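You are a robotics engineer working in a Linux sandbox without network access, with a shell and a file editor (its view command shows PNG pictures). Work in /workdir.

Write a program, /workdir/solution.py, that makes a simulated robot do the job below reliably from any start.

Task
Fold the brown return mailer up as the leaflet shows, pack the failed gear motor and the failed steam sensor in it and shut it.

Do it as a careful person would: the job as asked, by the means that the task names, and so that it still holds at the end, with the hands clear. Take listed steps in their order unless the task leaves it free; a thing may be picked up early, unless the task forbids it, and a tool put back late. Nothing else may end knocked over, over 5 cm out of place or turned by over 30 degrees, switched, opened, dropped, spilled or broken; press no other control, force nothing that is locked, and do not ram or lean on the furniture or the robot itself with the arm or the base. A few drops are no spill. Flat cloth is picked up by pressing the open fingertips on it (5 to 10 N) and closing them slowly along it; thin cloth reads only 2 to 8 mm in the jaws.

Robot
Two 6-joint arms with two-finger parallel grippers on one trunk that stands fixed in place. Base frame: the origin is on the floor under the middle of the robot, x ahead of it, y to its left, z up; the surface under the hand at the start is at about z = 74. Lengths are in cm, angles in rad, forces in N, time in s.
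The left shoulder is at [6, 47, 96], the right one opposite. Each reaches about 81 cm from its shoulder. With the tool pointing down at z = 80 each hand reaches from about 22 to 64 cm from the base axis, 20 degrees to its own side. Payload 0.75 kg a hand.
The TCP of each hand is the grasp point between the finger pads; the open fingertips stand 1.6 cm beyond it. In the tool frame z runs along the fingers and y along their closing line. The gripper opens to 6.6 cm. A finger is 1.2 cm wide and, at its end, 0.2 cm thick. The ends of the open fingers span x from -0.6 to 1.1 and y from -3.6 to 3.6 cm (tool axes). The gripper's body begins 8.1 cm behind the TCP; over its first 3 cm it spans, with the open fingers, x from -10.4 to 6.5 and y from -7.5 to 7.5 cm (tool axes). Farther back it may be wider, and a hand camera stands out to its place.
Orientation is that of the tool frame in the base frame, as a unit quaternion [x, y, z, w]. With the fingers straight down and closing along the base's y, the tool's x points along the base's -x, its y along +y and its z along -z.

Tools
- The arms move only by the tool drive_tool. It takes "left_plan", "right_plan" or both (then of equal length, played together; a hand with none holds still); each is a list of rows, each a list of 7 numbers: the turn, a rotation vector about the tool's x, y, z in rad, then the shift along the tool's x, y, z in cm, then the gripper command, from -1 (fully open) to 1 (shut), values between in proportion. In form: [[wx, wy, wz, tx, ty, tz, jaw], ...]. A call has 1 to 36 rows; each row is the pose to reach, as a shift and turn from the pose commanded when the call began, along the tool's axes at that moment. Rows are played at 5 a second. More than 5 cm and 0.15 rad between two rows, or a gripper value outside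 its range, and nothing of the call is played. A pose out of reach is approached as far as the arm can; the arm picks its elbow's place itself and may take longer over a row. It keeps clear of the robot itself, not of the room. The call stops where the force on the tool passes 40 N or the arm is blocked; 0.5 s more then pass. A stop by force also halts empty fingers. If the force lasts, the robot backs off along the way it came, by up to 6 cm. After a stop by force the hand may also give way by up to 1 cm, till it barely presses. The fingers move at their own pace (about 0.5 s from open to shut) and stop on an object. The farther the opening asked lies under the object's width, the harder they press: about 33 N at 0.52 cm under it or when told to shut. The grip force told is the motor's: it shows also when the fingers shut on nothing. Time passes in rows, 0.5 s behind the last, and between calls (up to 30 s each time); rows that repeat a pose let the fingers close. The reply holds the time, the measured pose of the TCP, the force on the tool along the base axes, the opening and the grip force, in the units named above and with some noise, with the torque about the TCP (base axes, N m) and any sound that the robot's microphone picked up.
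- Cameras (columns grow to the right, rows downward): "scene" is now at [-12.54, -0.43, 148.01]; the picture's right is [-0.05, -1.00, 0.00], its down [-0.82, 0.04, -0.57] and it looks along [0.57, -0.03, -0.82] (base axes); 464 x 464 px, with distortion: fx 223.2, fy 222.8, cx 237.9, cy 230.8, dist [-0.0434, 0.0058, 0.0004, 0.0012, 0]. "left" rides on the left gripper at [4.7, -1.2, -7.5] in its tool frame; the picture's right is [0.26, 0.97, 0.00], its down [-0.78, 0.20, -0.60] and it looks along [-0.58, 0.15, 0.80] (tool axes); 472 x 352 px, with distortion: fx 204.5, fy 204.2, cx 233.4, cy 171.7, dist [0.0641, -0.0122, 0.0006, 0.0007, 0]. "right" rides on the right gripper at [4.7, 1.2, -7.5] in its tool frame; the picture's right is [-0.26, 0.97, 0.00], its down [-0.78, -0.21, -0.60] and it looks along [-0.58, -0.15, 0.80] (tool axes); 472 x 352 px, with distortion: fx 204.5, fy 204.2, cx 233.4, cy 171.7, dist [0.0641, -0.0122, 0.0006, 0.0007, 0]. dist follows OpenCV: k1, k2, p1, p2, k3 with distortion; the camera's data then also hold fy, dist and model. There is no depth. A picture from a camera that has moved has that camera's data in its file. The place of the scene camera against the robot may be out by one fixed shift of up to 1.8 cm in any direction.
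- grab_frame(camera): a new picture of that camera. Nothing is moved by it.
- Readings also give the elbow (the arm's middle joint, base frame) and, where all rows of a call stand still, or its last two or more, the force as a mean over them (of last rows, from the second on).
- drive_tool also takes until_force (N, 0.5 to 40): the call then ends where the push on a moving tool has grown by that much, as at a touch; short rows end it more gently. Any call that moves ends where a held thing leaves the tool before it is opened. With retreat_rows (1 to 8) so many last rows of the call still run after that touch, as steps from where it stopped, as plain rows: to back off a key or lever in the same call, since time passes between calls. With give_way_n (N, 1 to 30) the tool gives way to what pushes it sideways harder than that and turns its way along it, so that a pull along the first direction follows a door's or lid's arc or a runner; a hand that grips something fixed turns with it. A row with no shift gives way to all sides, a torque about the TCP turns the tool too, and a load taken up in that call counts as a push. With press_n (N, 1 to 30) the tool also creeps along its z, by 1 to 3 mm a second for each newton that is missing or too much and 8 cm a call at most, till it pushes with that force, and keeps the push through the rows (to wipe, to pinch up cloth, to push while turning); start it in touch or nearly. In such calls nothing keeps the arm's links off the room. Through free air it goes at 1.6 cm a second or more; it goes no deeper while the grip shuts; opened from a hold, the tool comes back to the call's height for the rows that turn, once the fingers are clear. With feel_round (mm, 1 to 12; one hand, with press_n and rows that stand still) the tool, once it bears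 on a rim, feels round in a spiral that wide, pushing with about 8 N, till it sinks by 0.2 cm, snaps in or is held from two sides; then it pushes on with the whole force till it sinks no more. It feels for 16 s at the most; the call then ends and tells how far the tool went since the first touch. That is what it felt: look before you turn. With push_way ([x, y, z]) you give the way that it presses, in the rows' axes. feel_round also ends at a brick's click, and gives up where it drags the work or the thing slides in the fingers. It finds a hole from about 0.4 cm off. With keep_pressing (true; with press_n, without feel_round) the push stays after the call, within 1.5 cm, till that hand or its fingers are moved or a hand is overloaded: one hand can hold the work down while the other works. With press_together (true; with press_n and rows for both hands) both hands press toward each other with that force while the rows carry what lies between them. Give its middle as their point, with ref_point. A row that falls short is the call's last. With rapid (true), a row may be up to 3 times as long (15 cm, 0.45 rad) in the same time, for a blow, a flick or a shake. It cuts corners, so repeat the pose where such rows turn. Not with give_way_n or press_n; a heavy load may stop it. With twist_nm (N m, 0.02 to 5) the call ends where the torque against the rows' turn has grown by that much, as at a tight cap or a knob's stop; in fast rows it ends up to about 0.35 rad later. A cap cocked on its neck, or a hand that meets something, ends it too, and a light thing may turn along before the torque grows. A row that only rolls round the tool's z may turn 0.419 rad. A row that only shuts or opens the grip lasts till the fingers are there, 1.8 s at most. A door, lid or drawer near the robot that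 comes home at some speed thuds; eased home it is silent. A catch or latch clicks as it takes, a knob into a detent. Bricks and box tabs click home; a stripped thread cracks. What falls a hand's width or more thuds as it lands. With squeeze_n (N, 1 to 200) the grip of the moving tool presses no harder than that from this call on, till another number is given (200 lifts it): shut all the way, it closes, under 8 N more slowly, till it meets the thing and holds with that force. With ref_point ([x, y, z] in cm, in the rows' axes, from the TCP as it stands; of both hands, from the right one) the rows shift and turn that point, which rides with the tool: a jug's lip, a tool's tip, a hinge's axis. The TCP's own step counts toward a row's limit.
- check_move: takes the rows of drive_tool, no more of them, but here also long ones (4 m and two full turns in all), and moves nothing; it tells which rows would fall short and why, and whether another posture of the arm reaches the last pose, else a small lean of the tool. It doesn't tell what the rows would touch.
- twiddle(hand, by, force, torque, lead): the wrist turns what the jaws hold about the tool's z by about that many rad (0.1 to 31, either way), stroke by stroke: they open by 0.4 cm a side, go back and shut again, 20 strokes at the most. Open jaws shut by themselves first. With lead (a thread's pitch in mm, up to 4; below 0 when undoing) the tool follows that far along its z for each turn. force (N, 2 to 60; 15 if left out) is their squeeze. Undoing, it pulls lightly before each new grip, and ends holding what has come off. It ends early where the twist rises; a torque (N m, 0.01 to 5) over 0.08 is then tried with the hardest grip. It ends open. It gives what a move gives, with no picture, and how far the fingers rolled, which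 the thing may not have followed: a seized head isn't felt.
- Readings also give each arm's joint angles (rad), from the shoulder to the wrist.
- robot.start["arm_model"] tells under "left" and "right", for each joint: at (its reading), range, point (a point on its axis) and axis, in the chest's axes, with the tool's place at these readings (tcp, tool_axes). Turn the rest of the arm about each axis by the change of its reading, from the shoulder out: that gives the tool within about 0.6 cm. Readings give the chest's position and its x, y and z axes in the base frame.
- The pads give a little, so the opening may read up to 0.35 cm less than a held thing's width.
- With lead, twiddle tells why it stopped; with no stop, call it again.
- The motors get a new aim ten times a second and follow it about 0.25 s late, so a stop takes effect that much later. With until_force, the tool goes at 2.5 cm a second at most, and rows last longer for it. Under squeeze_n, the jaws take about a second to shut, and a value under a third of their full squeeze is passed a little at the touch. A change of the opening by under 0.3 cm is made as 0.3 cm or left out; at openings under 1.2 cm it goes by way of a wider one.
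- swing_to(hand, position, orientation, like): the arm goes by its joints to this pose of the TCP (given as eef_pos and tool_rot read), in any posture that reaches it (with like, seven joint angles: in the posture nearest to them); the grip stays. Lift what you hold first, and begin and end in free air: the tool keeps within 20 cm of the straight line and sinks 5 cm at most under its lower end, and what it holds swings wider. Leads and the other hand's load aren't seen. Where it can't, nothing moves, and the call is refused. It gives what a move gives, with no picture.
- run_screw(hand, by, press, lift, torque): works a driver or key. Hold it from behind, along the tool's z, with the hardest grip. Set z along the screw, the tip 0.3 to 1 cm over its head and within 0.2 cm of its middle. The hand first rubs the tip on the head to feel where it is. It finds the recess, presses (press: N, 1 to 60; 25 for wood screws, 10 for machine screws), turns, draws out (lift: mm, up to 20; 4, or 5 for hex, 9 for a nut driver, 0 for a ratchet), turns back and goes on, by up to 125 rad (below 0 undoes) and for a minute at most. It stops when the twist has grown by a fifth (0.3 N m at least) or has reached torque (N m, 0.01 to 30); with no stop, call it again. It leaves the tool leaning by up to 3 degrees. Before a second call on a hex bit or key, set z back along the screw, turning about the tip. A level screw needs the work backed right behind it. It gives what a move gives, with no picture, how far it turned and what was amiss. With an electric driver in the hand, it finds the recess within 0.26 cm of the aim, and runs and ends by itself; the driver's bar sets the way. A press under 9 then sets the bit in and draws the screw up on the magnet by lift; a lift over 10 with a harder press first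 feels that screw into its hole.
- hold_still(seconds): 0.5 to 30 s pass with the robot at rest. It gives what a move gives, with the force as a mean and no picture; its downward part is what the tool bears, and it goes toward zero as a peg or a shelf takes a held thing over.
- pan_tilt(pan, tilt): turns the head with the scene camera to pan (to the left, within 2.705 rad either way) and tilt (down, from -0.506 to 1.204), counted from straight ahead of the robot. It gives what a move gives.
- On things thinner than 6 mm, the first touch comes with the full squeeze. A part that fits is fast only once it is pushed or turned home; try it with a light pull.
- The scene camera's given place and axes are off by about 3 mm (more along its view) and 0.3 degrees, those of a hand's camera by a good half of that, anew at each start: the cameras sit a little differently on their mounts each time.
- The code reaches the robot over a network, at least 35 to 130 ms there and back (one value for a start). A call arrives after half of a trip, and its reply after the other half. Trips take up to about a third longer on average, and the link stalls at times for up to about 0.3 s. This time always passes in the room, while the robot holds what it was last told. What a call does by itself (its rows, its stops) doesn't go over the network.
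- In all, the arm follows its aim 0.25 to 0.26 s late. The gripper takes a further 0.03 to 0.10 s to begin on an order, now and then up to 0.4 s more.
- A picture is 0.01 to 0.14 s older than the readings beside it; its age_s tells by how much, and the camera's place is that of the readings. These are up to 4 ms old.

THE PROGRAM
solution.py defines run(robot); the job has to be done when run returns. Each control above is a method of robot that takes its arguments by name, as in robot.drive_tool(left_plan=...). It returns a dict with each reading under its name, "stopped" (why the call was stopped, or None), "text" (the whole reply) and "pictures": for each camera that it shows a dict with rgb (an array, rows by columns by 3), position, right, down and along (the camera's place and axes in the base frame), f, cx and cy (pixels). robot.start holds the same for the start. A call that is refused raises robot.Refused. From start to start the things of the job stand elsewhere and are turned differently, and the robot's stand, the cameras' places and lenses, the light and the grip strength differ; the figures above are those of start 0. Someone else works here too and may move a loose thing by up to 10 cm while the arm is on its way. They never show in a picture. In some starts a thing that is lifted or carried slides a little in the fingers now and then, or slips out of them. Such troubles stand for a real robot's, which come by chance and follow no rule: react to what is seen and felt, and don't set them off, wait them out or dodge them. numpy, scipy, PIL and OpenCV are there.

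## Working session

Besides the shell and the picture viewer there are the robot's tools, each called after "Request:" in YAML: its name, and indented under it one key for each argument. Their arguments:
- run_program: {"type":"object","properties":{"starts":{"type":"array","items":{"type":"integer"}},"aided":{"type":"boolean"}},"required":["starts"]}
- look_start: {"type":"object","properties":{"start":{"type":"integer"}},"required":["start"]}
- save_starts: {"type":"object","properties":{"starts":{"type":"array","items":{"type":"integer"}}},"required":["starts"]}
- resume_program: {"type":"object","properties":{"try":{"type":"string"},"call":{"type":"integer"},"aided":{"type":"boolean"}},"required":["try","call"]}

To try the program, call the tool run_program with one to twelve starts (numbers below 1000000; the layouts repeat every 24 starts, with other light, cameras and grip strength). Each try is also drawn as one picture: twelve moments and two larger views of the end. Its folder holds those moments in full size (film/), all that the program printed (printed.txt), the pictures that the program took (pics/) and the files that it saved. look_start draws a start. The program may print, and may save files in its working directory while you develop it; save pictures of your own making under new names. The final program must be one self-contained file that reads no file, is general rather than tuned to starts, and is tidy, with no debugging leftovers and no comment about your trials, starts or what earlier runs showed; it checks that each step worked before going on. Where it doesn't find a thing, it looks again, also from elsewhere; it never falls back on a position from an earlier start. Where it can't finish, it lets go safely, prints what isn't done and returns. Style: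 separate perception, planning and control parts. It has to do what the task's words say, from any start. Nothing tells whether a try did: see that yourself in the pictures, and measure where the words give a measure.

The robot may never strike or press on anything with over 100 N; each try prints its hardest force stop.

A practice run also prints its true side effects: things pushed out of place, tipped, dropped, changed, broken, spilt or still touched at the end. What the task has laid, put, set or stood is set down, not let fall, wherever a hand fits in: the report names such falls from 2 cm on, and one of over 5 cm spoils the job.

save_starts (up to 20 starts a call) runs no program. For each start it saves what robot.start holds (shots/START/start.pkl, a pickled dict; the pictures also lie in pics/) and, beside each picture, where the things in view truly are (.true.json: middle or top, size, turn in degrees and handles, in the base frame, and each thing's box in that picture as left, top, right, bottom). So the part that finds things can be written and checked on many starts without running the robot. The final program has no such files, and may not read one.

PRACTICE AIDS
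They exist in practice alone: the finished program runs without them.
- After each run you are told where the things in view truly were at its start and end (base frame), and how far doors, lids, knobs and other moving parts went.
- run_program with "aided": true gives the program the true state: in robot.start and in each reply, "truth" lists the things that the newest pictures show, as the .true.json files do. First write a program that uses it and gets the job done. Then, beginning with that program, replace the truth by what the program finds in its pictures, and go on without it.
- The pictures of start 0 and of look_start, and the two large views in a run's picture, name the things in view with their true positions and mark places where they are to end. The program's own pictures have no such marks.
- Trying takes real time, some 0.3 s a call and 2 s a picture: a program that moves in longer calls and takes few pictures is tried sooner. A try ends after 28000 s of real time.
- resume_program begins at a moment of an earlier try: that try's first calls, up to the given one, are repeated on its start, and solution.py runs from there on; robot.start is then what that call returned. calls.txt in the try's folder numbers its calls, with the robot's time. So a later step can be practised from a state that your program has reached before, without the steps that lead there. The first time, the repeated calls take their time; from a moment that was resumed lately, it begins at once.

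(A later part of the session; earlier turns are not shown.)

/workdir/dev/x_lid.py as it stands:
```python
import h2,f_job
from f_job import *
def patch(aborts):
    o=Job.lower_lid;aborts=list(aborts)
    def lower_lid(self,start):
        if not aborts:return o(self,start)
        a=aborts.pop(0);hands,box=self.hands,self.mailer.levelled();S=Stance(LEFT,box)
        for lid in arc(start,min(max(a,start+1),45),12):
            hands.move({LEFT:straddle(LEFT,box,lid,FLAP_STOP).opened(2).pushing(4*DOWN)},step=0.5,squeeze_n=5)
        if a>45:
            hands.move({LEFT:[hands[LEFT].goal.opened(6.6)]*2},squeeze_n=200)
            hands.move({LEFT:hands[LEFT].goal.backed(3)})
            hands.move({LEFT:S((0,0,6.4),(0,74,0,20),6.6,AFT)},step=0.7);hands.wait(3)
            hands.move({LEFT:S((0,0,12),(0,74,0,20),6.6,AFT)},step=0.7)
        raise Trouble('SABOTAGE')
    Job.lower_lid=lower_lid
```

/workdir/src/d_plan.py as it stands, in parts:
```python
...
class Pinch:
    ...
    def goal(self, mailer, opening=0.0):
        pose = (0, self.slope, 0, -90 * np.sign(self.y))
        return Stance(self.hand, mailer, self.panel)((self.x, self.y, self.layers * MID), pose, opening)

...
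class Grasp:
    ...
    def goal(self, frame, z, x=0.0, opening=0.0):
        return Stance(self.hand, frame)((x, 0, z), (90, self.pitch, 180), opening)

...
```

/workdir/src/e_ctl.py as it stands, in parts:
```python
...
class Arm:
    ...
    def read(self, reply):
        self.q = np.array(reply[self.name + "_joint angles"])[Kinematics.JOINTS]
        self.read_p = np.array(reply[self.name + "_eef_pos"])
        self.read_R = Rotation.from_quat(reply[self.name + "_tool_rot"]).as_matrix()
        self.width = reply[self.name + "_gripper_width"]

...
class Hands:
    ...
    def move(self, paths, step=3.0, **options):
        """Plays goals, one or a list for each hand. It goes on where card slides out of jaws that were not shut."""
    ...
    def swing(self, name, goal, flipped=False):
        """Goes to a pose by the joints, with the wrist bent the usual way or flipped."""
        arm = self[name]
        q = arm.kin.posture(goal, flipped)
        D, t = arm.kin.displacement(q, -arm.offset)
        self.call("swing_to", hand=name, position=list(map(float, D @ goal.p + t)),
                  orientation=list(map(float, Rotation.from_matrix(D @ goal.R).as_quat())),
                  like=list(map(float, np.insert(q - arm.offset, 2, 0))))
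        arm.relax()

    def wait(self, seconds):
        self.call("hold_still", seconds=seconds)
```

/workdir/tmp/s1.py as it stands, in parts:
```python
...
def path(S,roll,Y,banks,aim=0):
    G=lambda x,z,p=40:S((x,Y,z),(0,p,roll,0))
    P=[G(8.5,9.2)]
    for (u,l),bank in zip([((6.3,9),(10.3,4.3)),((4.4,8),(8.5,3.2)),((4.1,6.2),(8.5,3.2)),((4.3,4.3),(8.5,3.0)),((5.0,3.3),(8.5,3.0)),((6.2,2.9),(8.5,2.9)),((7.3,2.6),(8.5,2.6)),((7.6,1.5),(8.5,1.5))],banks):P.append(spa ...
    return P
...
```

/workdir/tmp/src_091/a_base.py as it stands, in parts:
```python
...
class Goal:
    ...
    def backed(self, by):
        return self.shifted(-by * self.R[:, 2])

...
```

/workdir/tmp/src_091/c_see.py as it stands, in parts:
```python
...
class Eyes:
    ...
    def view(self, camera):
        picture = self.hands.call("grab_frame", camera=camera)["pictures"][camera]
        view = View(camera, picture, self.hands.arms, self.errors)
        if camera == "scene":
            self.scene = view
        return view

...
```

```bash
cd /workdir && dev/ll 098 | grep -v back_box | tail -n +9
```

```text
[398] 529s move fold_flap:520 | l [-0.1 0.5 12.4] e[-0.2 0. 0.1] F[-8 8 1] w3.51 g4 | box[36.2, 0.8, 74.2] 0 t1
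## Could not shut the lid: SABOTAGE.
[408] LOOK measure_lid:570 lr 0.2s ag[0.85, 0.98] d[0.01 0.1  0.06] -0.6 lw=100/96 
[412] LOOK measure_lid:571 lr 0.2s ag[0.85, 0.95] d[-0.    0.31  0.08] -0.8 lw=91/96 
[419] LOOK refold_flap:530 l 0.1s ag[0.99, 0.99] d[-0.    0.07  0.06] -0.2 lw=91/96 
[420] 550s reach refold_flap:533 | l [0.1 2.3 17. ] e[0. 0.1 -0.1] F[-1 0 3] w6.61 |
[421] 554s move refold_flap:534 | l [-0.3 2.9 12.7] e[-0.3 -0.4 0.2] F[7 -10 2] w6.61 | T=116
  !! 422 refold_flap:535 ['stopped in row 5 (left hand): the held thing left the tool; the commanded pose is now the measured one']
[424] 558s reach refold_flap:535 | l [-0.4 1.1 12.9] e[-0.2 0.1 -0.1] F[-6 7 -1] w3.48 g3 | box[36.1, 0.8, 74.2] -11 t0 L=18
[425] 560s move refold_flap:536 | l [-0.4 -0.4 11.9] e[-0. -0. -0.3] F[-7 8 1] w3.04 g4 | box[36.1, 0.8, 74.1] -11 t0 L=33
[426] 561s move refold_flap:536 | l [-0.4 -1.5 10.6] e[-0. -0. -0.6] F[-9 7 0] w3.02 g4 | box[36.1, 0.8, 74.2] -11 t0 L=46
[427] 563s move refold_flap:536 | l [-0.5 -2.3 9.7] e[0.1 0.1 -0.3] F[-2 2 4] w2.7 g3 | box[36.1, 0.9, 74.1] -11 t0 L=55
## Could not shut the lid: SABOTAGE.
[437] LOOK measure_lid:570 lr 0.2s ag[0.63, 0.95] d[0.08 0.03 0.01] -0.9 
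[441] LOOK measure_lid:571 lr 0.2s ag[0.91, 0.87] d[0.05 0.13 0.11] -0.8 T=73/70 
[448] LOOK refold_flap:530 l 0.1s ag[0.98, 0.97] d[-0.   -0.02  0.07] -1.1 T=59/70 lw=92/96 
[450] 586s reach refold_flap:533 | l [0. -0.8 15.8] e[0. 0.1 -0.1] F[4 -6 0] w6.55 |
[451] 590s move refold_flap:534 | l [-0.3 1.7 12. ] e[-0.3 -0.4 -0.3] F[7 -11 3] w6.61 g1 | box[35.2, 1.0, 74.2] -15 t1 L=25 T=116
[452] 592s reach refold_flap:535 | l [-0.2 -0.1 12.1] e[-0. 0.1 -0.2] F[-5 8 0] w3.57 | box[35.9, 0.9, 74.1] -19 t0 L=31 T=111
[453] 594s move refold_flap:536 | l [-0.1 -1.3 11. ] e[0.1 -0.2 -0.7] F[-5 6 0] w2.81 g5 | L=44 T=116
[454] 595s move refold_flap:536 | l [-0.2 -1.9 10.4] e[0.2 -0.1 -0.6] F[-6 7 0] w2.73 g3 | box[35.9, 1.0, 74.1] -19 t0 L=50
[455] 596s move refold_flap:536 | l [-0.1 -2.4 9.6] e[0.2 0. -0.4] F[-6 5 0] w2.73 g3 | L=56
[456] 598s move refold_flap:536 | l [-0.1 -2.4 9.6] e[0.2 0. -0.4] F[1 -2 0] w6.61 | L=50 T=96
[457] 598s move refold_flap:536 | l [1. -3.2 11.6] e[0.6 0.3 -1. ] F[-5 6 -2] w6.61 | box[35.6, 1.2, 74.1] -18 t0 L=36 T=70
[458] 601s move refold_flap:536 | l [0. -1. 7.5] e[0.5 2.5 2.1] F[7 -4 17] w6.61 | box[35.6, 1.1, 74.1] -18 t0 L=48 T=100
[460] 607s move refold_flap:536 | l [0. -1.3 10.5] e[0.5 0.7 -0.4] F[0 2 -4] w6.61 | box[34.2, 1.8, 74.1] -14 t0 L=30 T=70
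## Could not shut the lid: SABOTAGE.
[469] LOOK measure_lid:570 lr 0.1s ag[0.98, 1.0] d[0.05 0.06 0.08] -0.8 lw=92/96 
[473] LOOK measure_lid:571 lr 0.2s ag[0.91, 0.93] d[0.06 0.18 0.14] -0.6 T=61/70 lw=92/96 
[479] LOOK refold_flap:530 l 0.1s ag[0.99, 0.99] d[0.06 0.15 0.08] -0.7 T=62/70 lw=91/96 
[480] 627s reach refold_flap:533 | l [0.3 -1.3 15.6] e[0.1 -0.1 0. ] F[0 1 4] w6.61 |
[481] 632s move refold_flap:534 | l [-0.1 1.5 12.1] e[-0.2 -0.5 -0.1] F[4 -8 2] w6.61 | box[33.9, 1.8, 74.2] -15 t1 L=23 T=114
[482] 633s reach refold_flap:535 | l [-0.1 -0.2 12. ] e[-0. 0.1 -0.2] F[-6 8 -1] w3.39 g3 | box[34.6, 1.8, 74.2] -18 t0 L=32
[483] 634s move lower_lid:544 | l [-0.1 -1.2 11.1] e[0.1 0.2 -0.2] F[-5 3 2] w2.99 g6 | box[34.6, 1.9, 74.2] -19 t0 L=43 T=116
[484] 636s move lower_lid:544 | l [-0.1 -2. 9.9] e[0.3 0.4 -0.2] F[-7 4 1] w2.93 g4 | box[34.7, 2.0, 74.1] -19 t0 L=52
[485] 637s move lower_lid:544 | l [-0.1 -2.3 8.8] e[0.4 0.5 0.1] F[0 -3 7] w2.93 g5 | box[34.7, 2.0, 74.2] -20 t0 L=62
[486] 639s move lower_lid:544 | l [-0.1 -2.6 7.4] e[0.3 0.6 0.2] F[0 -5 6] w2.93 g4 | box[35.0, 1.8, 74.2] -21 t0 L=74
[487] 640s move lower_lid:546 | l [-0.2 -2.9 6.6] e[0.3 0.6 0.2] F[-1 1 9] w4.64 | box[35.1, 1.8, 74.1] -21 t0 T=102
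[488] 641s move lower_lid:551 | l [-0.3 -3.3 6.8] e[0.2 0.1 -0.1] F[4 -6 2] w4.93 | L=80 T=99
[489] 642s move lower_lid:551 | l [-0.4 -4. 6.9] e[0.1 0.2 -0. ] F[3 -5 2] w6.61 | box[35.1, 1.8, 74.2] -21 t0
[490] 643s move lower_lid:551 | l [-0.6 -3.9 6. ] e[-0. 0.3 0.2] F[0 2 6] w6.61 | box[35.1, 1.8, 74.1] -21 t0 L=88 T=91
[491] 645s move lower_lid:551 | l [-0.4 -4.2 9. ] e[0.2 -0.1 -0.8] F[0 1 -5] w6.61 | box[35.0, 1.9, 74.1] -21 t0
[492] 647s move lower_lid:552 | r [10.9 9.6 8.4] e[-0. 0.2 -0. ] F[-6 5 -5] w0.0 g26 |
[496] LOOK measure_lid:570 lr 0.2s ag[0.99, 0.99] d[0.06 0.25 0.18] -0.6 L=83/90 T=128/90 lw=92/96 
  !! 497 measure_lid:570 ["right hand out of reach, approached as far as the arm can: row 5 (row 5: the arm would meet the robot's body; short by 0.3 
[500] LOOK measure_lid:571 lr 0.2s ag[0.97, 0.98] d[0.03 0.24 0.25] -0.9 lw=92/96 
[503] 656s reach press_lid:559 | l [0.3 -3.4 8. ] e[-0. -0.1 -0.5] F[-4 8 -1] w0.0 g26 |
[504] 659s move press_lid:561 | l [0.4 -3.5 5.9] e[0.1 -0.3 -0. ] F[3 -3 12] w0.0 g26 | L=92 T=88
[506] 673s move press_lid:565 | l [0.3 -3.3 9.8] e[0. -0. -0.2] F[0 0 -4] w0.0 g26 |
[510] LOOK measure_lid:570 lr 0.2s ag[0.99, 0.99] d[0.06 0.21 0.19] -0.8 L=84/92 T=84/88 lw=92/96 
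[514] LOOK measure_lid:571 lr 0.2s ag[0.92, 0.93] d[0.04 0.18 0.22] -1.3 T=85/88 lw=92/96 
## ALL DONE (resume call 515) t=680
END box[35.0, 1.9, 74.1] -21 t0 F=89 B=91 L=92 T=88 lw=96 lo=90 lt=82 li=97 rw=103 ro=90 rt=78 ri=101
```

```bash
cd /workdir && grep -B4 -A3 "passed its limit" runs/093_start63/log.txt | cut -c1-210; for s in 091_start61 092_start64; do echo $s; awk '{print $1,$2,$4}' runs/$s/calls.txt | sed -n 55,110p | sed 's/drive_tool/d/; s/grab_frame/G/; s/swing_to/S/' | tr '\n' ';'; echo; done
python - <<'X'
s=open('/workdir/dev/x_lid.py').read()
a=s.index("            hands.move({LEFT:hands[LEFT].goal.backed(3)})");b=s.index("        raise Trouble")
s=s[:a]+"""            hands.move({LEFT:hands[LEFT].goal.backed(7)})
            hands.move({LEFT:[S((0,0,18),(0,74)),S((0,0,15),(0,74))]})
            hands.move({LEFT:S((0,0,6.3),(0,74))},step=0.5);hands.wait(3)
            hands.move({LEFT:S((0,0,15),(0,74))},step=0.7)
"""+s[b:]
open('/workdir/dev/x_lid.py','w').write(s)
X
cat > solution.py <<'X'
import sys; sys.path.insert(0,'/workdir/dev')
import h2,x_lid
x_lid.patch([84])
def run(robot): h2.run(robot,resume=('093_start63',15),attempts=3)
X
```

```text
[272] 378s move double_side_wall:330<roll_side_wall:355 | l [7.5 -0.5 3. ] e[-0.3 0.1 0. ] F[-7 5 -3] w1.93 | box[35.3, 0.5, 74.1] 0 t0 lt=96 li=65
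[273] 380s move seat_tab:308<double_side_wall:331 | l [7.7 -0.7 3.1] e[-0.5 -0. 0.1] F[-10 5 -6] w1.7 | box[35.3, 0.5, 74.2] 0 t0 lt=88 li=77
[274] 382s move seat_tab:310<double_side_wall:331 | l [8. -0.4 3.1] e[0.1 0.2 0.1] F[7 -4 3] w0.82 | box[35.1, 0.8, 74.2] -1 t1 lt=69 li=111
[275] 383s move seat_tab:314<double_side_wall:331 | l [7.9 -0.6 3.1] e[0.1 0. 0.5] F[11 -15 32] w0.82 | box[35.1, 0.8, 74.1] -2 t0
  !! 276 seat_tab:314<double_side_wall:331 ['heard: click', 'stopped in row 3 (left hand): the force on the tool passed its limit at 40 N (the readings are from after the stop); the commanded pose is now the me
[276] 384s move seat_tab:314<double_side_wall:331 | l [7.9 -0.6 3. ] e[-0. 0. 0.] F[2 -2 3] w0.85 | box[35.1, 0.8, 74.2] -2 t0 lt=81 li=100
[277] 385s move bear:77<seat_tab:315 | r [5.5 5.4 6.7] e[-0. -0.4 -0.1] F[3 -4 18] w0.2 | box[35.1, 0.7, 74.2] -2 t0
[278] 386s move withdraw:100<double_side_wall:332 | l [7.9 -0.5 3. ] e[-0. 0.1 0. ] F[-3 2 1] w2.25 | box[35.2, 0.8, 74.5] -2 t4
091_start61
55 61.4 d;56 62.2 d;57 63.0 d;58 64.2 d;59 65.6 d;60 68.4 d;61 69.6 d;62 71.2 d;63 73.2 d;64 73.3 G;65 73.4 G;66 73.5 G;67 76.8 d;68 76.9 G;69 78.4 d;70 79.6 d;71 81.0 d;72 82.0 d;73 84.0 d;74 85.6 d;75 86.6 d;76 88.8 d;77 90.0 d;78 90.1 G;79 90.2 G;80 90.3 G;81 93.8 d;82 93.9 G;83 95.2 d;84 96.4 d;85 98.2 d;86 99.1 d;87 99.9 d;88 100.7 d;89 104.9 d;90 106.7 d;91 109.3 d;92 110.1 d;93 113.2 d;94 114.0 d;95 114.8 d;96 115.6 d;97 115.7 G;98 115.8 G;99 119.7 d;100 135.3 hold_still;101 139.0 d;102 139.9 d;103 142.8 d;104 143.8 d;105 144.6 d;106 144.7 G;107 144.8 G;108 148.0 S;109 149.0 d;110 149.1 G;
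092_start64
55 61.4 d;56 62.2 d;57 62.3 G;58 63.6 d;59 64.5 d;60 65.9 d;61 66.7 d;62 70.5 d;63 71.4 d;64 72.2 d;65 73.6 d;66 74.8 d;67 76.4 d;68 79.6 S;69 79.7 G;70 79.8 G;71 80.0 G;72 83.0 d;73 83.1 G;74 83.9 d;75 84.8 d;76 85.6 d;77 86.6 d;78 87.4 d;79 88.3 d;80 89.2 d;81 90.2 d;82 91.0 d;83 91.8 d;84 92.8 d;85 93.8 d;86 95.1 d;87 95.9 d;88 96.9 d;89 99.6 d;90 101.2 d;91 102.2 d;92 103.6 d;93 104.9 d;94 105.0 G;95 105.1 G;96 105.2 G;97 108.3 d;98 108.4 G;99 109.3 d;100 110.1 d;101 111.0 d;102 112.0 d;103 112.8 d;104 113.6 d;105 114.5 d;106 115.7 d;107 121.7 d;108 124.5 d;109 125.8 d;110 127.4 d;
```

Request:
resume_program:
  try: "093_start63"
  call: 377
  aided: true

```text
start 63: the program ran to its end; ended at 627 s after 81 calls; force stops 1, the hardest at 40 N; side effects: none; picture: runs/099_start63/film.png
truly, at the start (base frame, cm): brown return mailer middle [38.3, 6.3, 74.1], turned -104.0 degrees; failed gear motor middle [44.4, 28.9, 74.9], turned -18.0 degrees; brown return mailer inside top [38.7, 6.3, 74.3], turned -104.0 degrees; failed steam sensor middle [32.5, -26.4, 74.9], turned -128.0 degrees; brown return mailer right wall top middle [34.9, -7.7, 74.1], turned to -0.0 degrees (shut 90.0, open 0.0); brown return mailer right inner wall middle [34.2, -10.8, 74.1], turned to -0.0 degrees (shut 90.0, open 0.0); brown return mailer right outer wall middle [35.7, -4.6, 74.1], turned to -0.0 degrees (shut 90.0, open 0.0); brown return mailer right front ear middle [28.5, -1.7, 74.1], turned to -0.0 degrees (shut 90.0, open 0.0); brown return mailer right back ear middle [43.4, -5.3, 74.1], turned to 0.0 degrees (shut 90.0, open 0.0); brown return mailer front wall middle [30.8, 8.2, 74.1], turned to 0.0 degrees (shut 90.0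, open 0.0); brown return mailer back wall middle [45.9, 4.5, 74.1], turned to -0.0 degrees (shut 90.0, open 0.0); brown return mailer right lid wing middle [51.2, -6.3, 74.1], turned to 0.0 degrees (shut 90.0, open 0.0); brown return mailer lid middle [53.4, 2.7, 74.1], turned to -0.0 degrees (shut 90.0, open 0.0); brown return mailer left front ear middle [33.3, 18.0, 74.1], turned to -0.0 degrees (shut 90.0, open 0.0); brown return mailer left outer wall middle [41.0, 17.3, 74.1], turned to -0.0 degrees (shut 90.0, open 0.0); brown return mailer left wall top middle [41.7, 20.4, 74.1], turned to -0.0 degrees (shut 90.0, open 0.0)
truly, at the end (base frame, cm): brown return mailer left wall top middle [34.8, 10.9, 80.0], turned to 81.3 degrees (shut 90.0, open 0.0); brown return mailer right wall top middle [33.1, -5.1, 80.0], turned to 80.4 degrees (shut 90.0, open 0.0); brown return mailer left outer wall middle [34.8, 11.2, 77.1], turned to 89.6 degrees (shut 90.0, open 0.0); brown return mailer right outer wall middle [33.1, -5.4, 77.1], turned to 89.6 degrees (shut 90.0, open 0.0); brown return mailer left inner wall middle [34.7, 10.5, 77.2], turned to 97.9 degrees (shut 90.0, open 0.0); brown return mailer left lid wing middle [34.8, 9.8, 77.6], turned to 96.4 degrees (shut 90.0, open 0.0); brown return mailer right inner wall middle [33.2, -4.7, 77.2], turned to 98.8 degrees (shut 90.0, open 0.0); brown return mailer right lid wing middle [33.4, -3.8, 77.7], turned to 103.0 degrees (shut 90.0, open 0.0); brown return mailer lid middle [34.0, 2.9, 79.7], turned to 91.5 degrees (shut 90.0, open 0.0); brown return mailer front wall middle [29.0, 3.4, 77.0], turned to 89.1 degrees (shut 90.0, open 0.0); brown return mailer back wall middle [38.8, 2.4, 77.1], turned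 to 91.3 degrees (shut 90.0, open 0.0)
truly, parts that move: brown return mailer right wall top turns from 90 (shut) to 0 (open) degrees: -0 at the start, -0 to 89.5 on the way, 80.4 at the end; brown return mailer right inner wall turns from 90 (shut) to 0 (open) degrees: -0 at the start, -0 to 109.4 on the way, 98.8 at the end; brown return mailer right outer wall turns from 90 (shut) to 0 (open) degrees: -0 at the start, -0 to 90.6 on the way, 89.6 at the end; brown return mailer right front ear turns from 90 (shut) to 0 (open) degrees: -0 at the start, -17.5 to 172 on the way, 89.4 at the end; brown return mailer right back ear turns from 90 (shut) to 0 (open) degrees: 0 at the start, -23.4 to 172 on the way, 89.4 at the end; brown return mailer front wall turns from 90 (shut) to 0 (open) degrees: 0 at the start, 0 to 144.4 on the way, 89.1 at the end; brown return mailer back wall turns from 90 (shut) to 0 (open) degrees: -0 at the start, -0 to 140.9 on the way, 91.3 at the end; brown return mailer right lid wing turns from 90 (shut) to 0 (open) degrees: 0 at the start, 0 to 172 on the way, 103 at the end
Could not shut the lid: SABOTAGE.
ALL DONE (resume call 457) t=627
```

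```bash
cd /workdir && dev/ll 099 | grep -v back_box | tail -n +4
```

```text
[382] 519s move fold_flap:510 | l [0.2 4.2 14.4] e[0.6 0.5 -0.7] F[2 -1 6] w6.6 | box[35.6, 1.4, 74.1] -1 t0 L=6 T=106
[383] 521s move fold_flap:510 | l [-0.2 3.8 13.5] e[0.2 0.2 -0.2] F[-2 -1 7] w4.45 | box[35.7, 1.4, 74.1] -2 t0 L=3 T=127
[384] 522s move fold_flap:513 | l [-0.2 2.7 13.4] e[0.1 0.2 0.1] F[4 -3 3] w3.52 g4 | box[35.8, 1.4, 74.1] -3 t0 T=121
[389] LOOK fold_flap:516 r 0.1s ag[0.93, 0.98] d[-0.14  0.06  0.04] 0.6 lw=101/96 rw=102/131 
[390] 530s move fold_flap:518 | l [-0.3 0.1 12.4] e[-0.4 -0.3 0.2] F[-8 6 0] w3.55 g4 | box[35.7, 1.4, 74.3] -3 t2 L=22 rw=129
[394] 536s move fold_flap:520 | l [-0.4 -0.5 11.6] e[-0.2 -0.4 0. ] F[-7 6 0] w3.52 g4 | box[35.3, 1.7, 74.2] -2 t1 L=29
[395] 537s move fold_flap:520 | l [-0.4 -1.3 10.8] e[-0.2 -0.4 0. ] F[-8 5 0] w3.52 g4 | box[35.3, 1.7, 74.3] -2 t1 L=37
[396] 539s move fold_flap:520 | l [-0.4 -2. 9.9] e[-0.2 -0.5 0. ] F[-2 2 3] w3.42 g4 | box[35.3, 1.7, 74.3] -2 t2 L=46 T=118 rw=125
[397] 540s move fold_flap:520 | l [-0.4 -2.1 9.9] e[-0.2 -0.6 -0. ] F[2 -1 2] w6.6 | box[35.3, 1.7, 74.1] -2 t0 L=35 T=67 rw=103
[398] 541s move fold_flap:520 | l [1.4 -3.8 15.5] e[-0.1 -0.7 -0.3] F[-8 3 -3] w6.6 | box[33.9, 2.5, 74.1] 6 t0 L=21
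[399] 543s move fold_flap:520 | l [-1.5 1.1 15.5] e[-0.3 -0.6 0.5] F[0 0 2] w0.0 g22 |
[400] 548s move fold_flap:520 | l [-2. 1.1 7.4] e[-0.7 -0.5 1.1] F[0 0 7] w0.0 g22 | box[34.0, 2.6, 74.1] 5 t0 L=71
[402] 554s move fold_flap:520 | l [-1.7 1. 15.2] e[-0.4 -0.6 0.2] F[-2 1 -4] w0.0 g22 | box[33.9, 2.6, 74.1] 5 t0 L=41
## Could not shut the lid: SABOTAGE.
[411] LOOK measure_lid:570 lr 0.2s ag[0.55, 0.99] d[-0.19 -0.04  0.07] 0.1 T=70/66 lw=87/96 
[415] LOOK measure_lid:571 lr 0.2s ag[0.66, 0.92] d[-0.17  0.08  0.05] 0.1 lw=91/96 
[421] LOOK refold_flap:530 l 0.1s ag[0.99, 0.98] d[-0.26  0.06  0.1 ] -0.1 F=86/90 T=73/66 lw=92/96 
[423] 576s reach refold_flap:533 | l [0.2 -3.6 12.8] e[0.1 0.1 -0.2] F[-3 2 0] w6.55 |
[424] 580s move refold_flap:534 | l [-0.2 -0.2 11.2] e[-0.2 -0.4 -0.1] F[6 -6 1] w6.58 | L=32 T=112
[425] 582s reach refold_flap:535 | l [0. -1.3 10.9] e[0.1 0.3 -0.2] F[-7 3 -2] w3.58 | box[33.6, 2.7, 74.1] -1 t0 L=41
[426] 584s move lower_lid:544 | l [0. -2. 9.9] e[0.3 0.6 -0. ] F[-2 -2 5] w3.0 g4 | box[33.7, 2.8, 74.1] -2 t0 L=51 T=116
[427] 585s move lower_lid:544 | l [0. -2.5 8.6] e[0.5 0.9 0.1] F[1 -3 5] w2.98 g4 | box[34.1, 2.9, 74.2] -4 t0 L=62
[428] 586s move lower_lid:544 | l [-0.1 -2.6 7.1] e[0.5 0.8 0.2] F[-1 -5 6] w2.98 g3 | box[34.2, 2.9, 74.2] -5 t0 L=74
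[429] 588s move lower_lid:546 | l [-0.1 -2.6 6.2] e[0.5 0.9 0. ] F[-1 1 12] w4.65 | box[34.2, 2.9, 74.3] -5 t2 L=77 T=104
[430] 589s move lower_lid:551 | l [-0.8 -2.8 6.7] e[-0.2 -0.1 0.1] F[6 -4 1] w4.95 | box[33.9, 2.9, 74.1] -6 t0 T=99
[431] 590s move lower_lid:551 | l [-0.9 -3.5 6.9] e[-0.2 0.1 0.3] F[6 -3 2] w6.58 |
[432] 592s move lower_lid:551 | l [-0.9 -3.6 6.1] e[-0.2 0. 0.3] F[0 1 6] w6.55 | L=87 T=93
[433] 594s move lower_lid:551 | l [-0.8 -4. 9.4] e[-0.1 -0.3 -0.3] F[-1 0 -4] w6.55 |
[434] 595s move lower_lid:552 | r [10.4 9.9 8.4] e[-0. -0.2 -0. ] F[-4 7 -4] w0.0 g22 |
[438] LOOK measure_lid:570 lr 0.2s ag[0.99, 0.98] d[-0.02 -0.09 -0.  ] 0.1 T=124/93 lw=92/96 
[442] LOOK measure_lid:571 lr 0.2s ag[0.94, 0.94] d[-0.03 -0.1   0.05] 0.2 T=99/93 lw=92/96 
[445] 604s reach press_lid:559 | l [-0. -3.3 8.2] e[0.1 -0. -0.3] F[-5 5 -2] w0.0 g22 |
[446] 607s move press_lid:561 | l [0.1 -3.4 5.7] e[0.2 -0.2 -0.2] F[3 0 16] w0.0 g22 | L=92 T=88
[448] 621s move press_lid:565 | l [-0.1 -3.4 9.7] e[-0. -0.2 -0.3] F[0 0 -5] w0.0 g22 |
[452] LOOK measure_lid:570 lr 0.2s ag[0.98, 0.97] d[-0.07 -0.11  0.13] 0.1 L=83/92 T=83/88 lw=92/96 
[456] LOOK measure_lid:571 lr 0.2s ag[0.97, 0.97] d[-0.01 -0.11  0.07] -0.4 T=84/88 lw=92/96 lt=86/81 li=103/98 
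## ALL DONE (resume call 457) t=627
END box[33.9, 2.9, 74.1] -6 t0 F=89 B=91 L=92 T=88 lw=96 lo=90 lt=81 li=98 rw=103 ro=90 rt=80 ri=99
```

```bash
cd /workdir && dev/build && wc -l solution.py && cp -r src tmp/src_100 && cp solution.py tmp/solution_100.py && python -m pyflakes solution.py 2>&1 | head; cat dev/build
```

```text
1889 lines; long: [1054]
1888 solution.py
python3.13: No module named pyflakes
#!/usr/bin/env python3
import glob,sys
parts=[]
for f in sorted(glob.glob('/workdir/src/[a-f]_*.py')):
    t=''.join(l for l in open(f) if not l.rstrip().endswith('#dev'))
    parts.append(t.strip('\n'))
out='\n\n\n'.join(parts)+'\n'
open(sys.argv[1] if len(sys.argv)>1 else '/workdir/solution.py','w').write(out)
compile(out,'solution.py','exec')
print(len(out.split('\n')),'lines; long:',[i+1 for i,l in enumerate(out.split('\n')) if len(l)>120])
```

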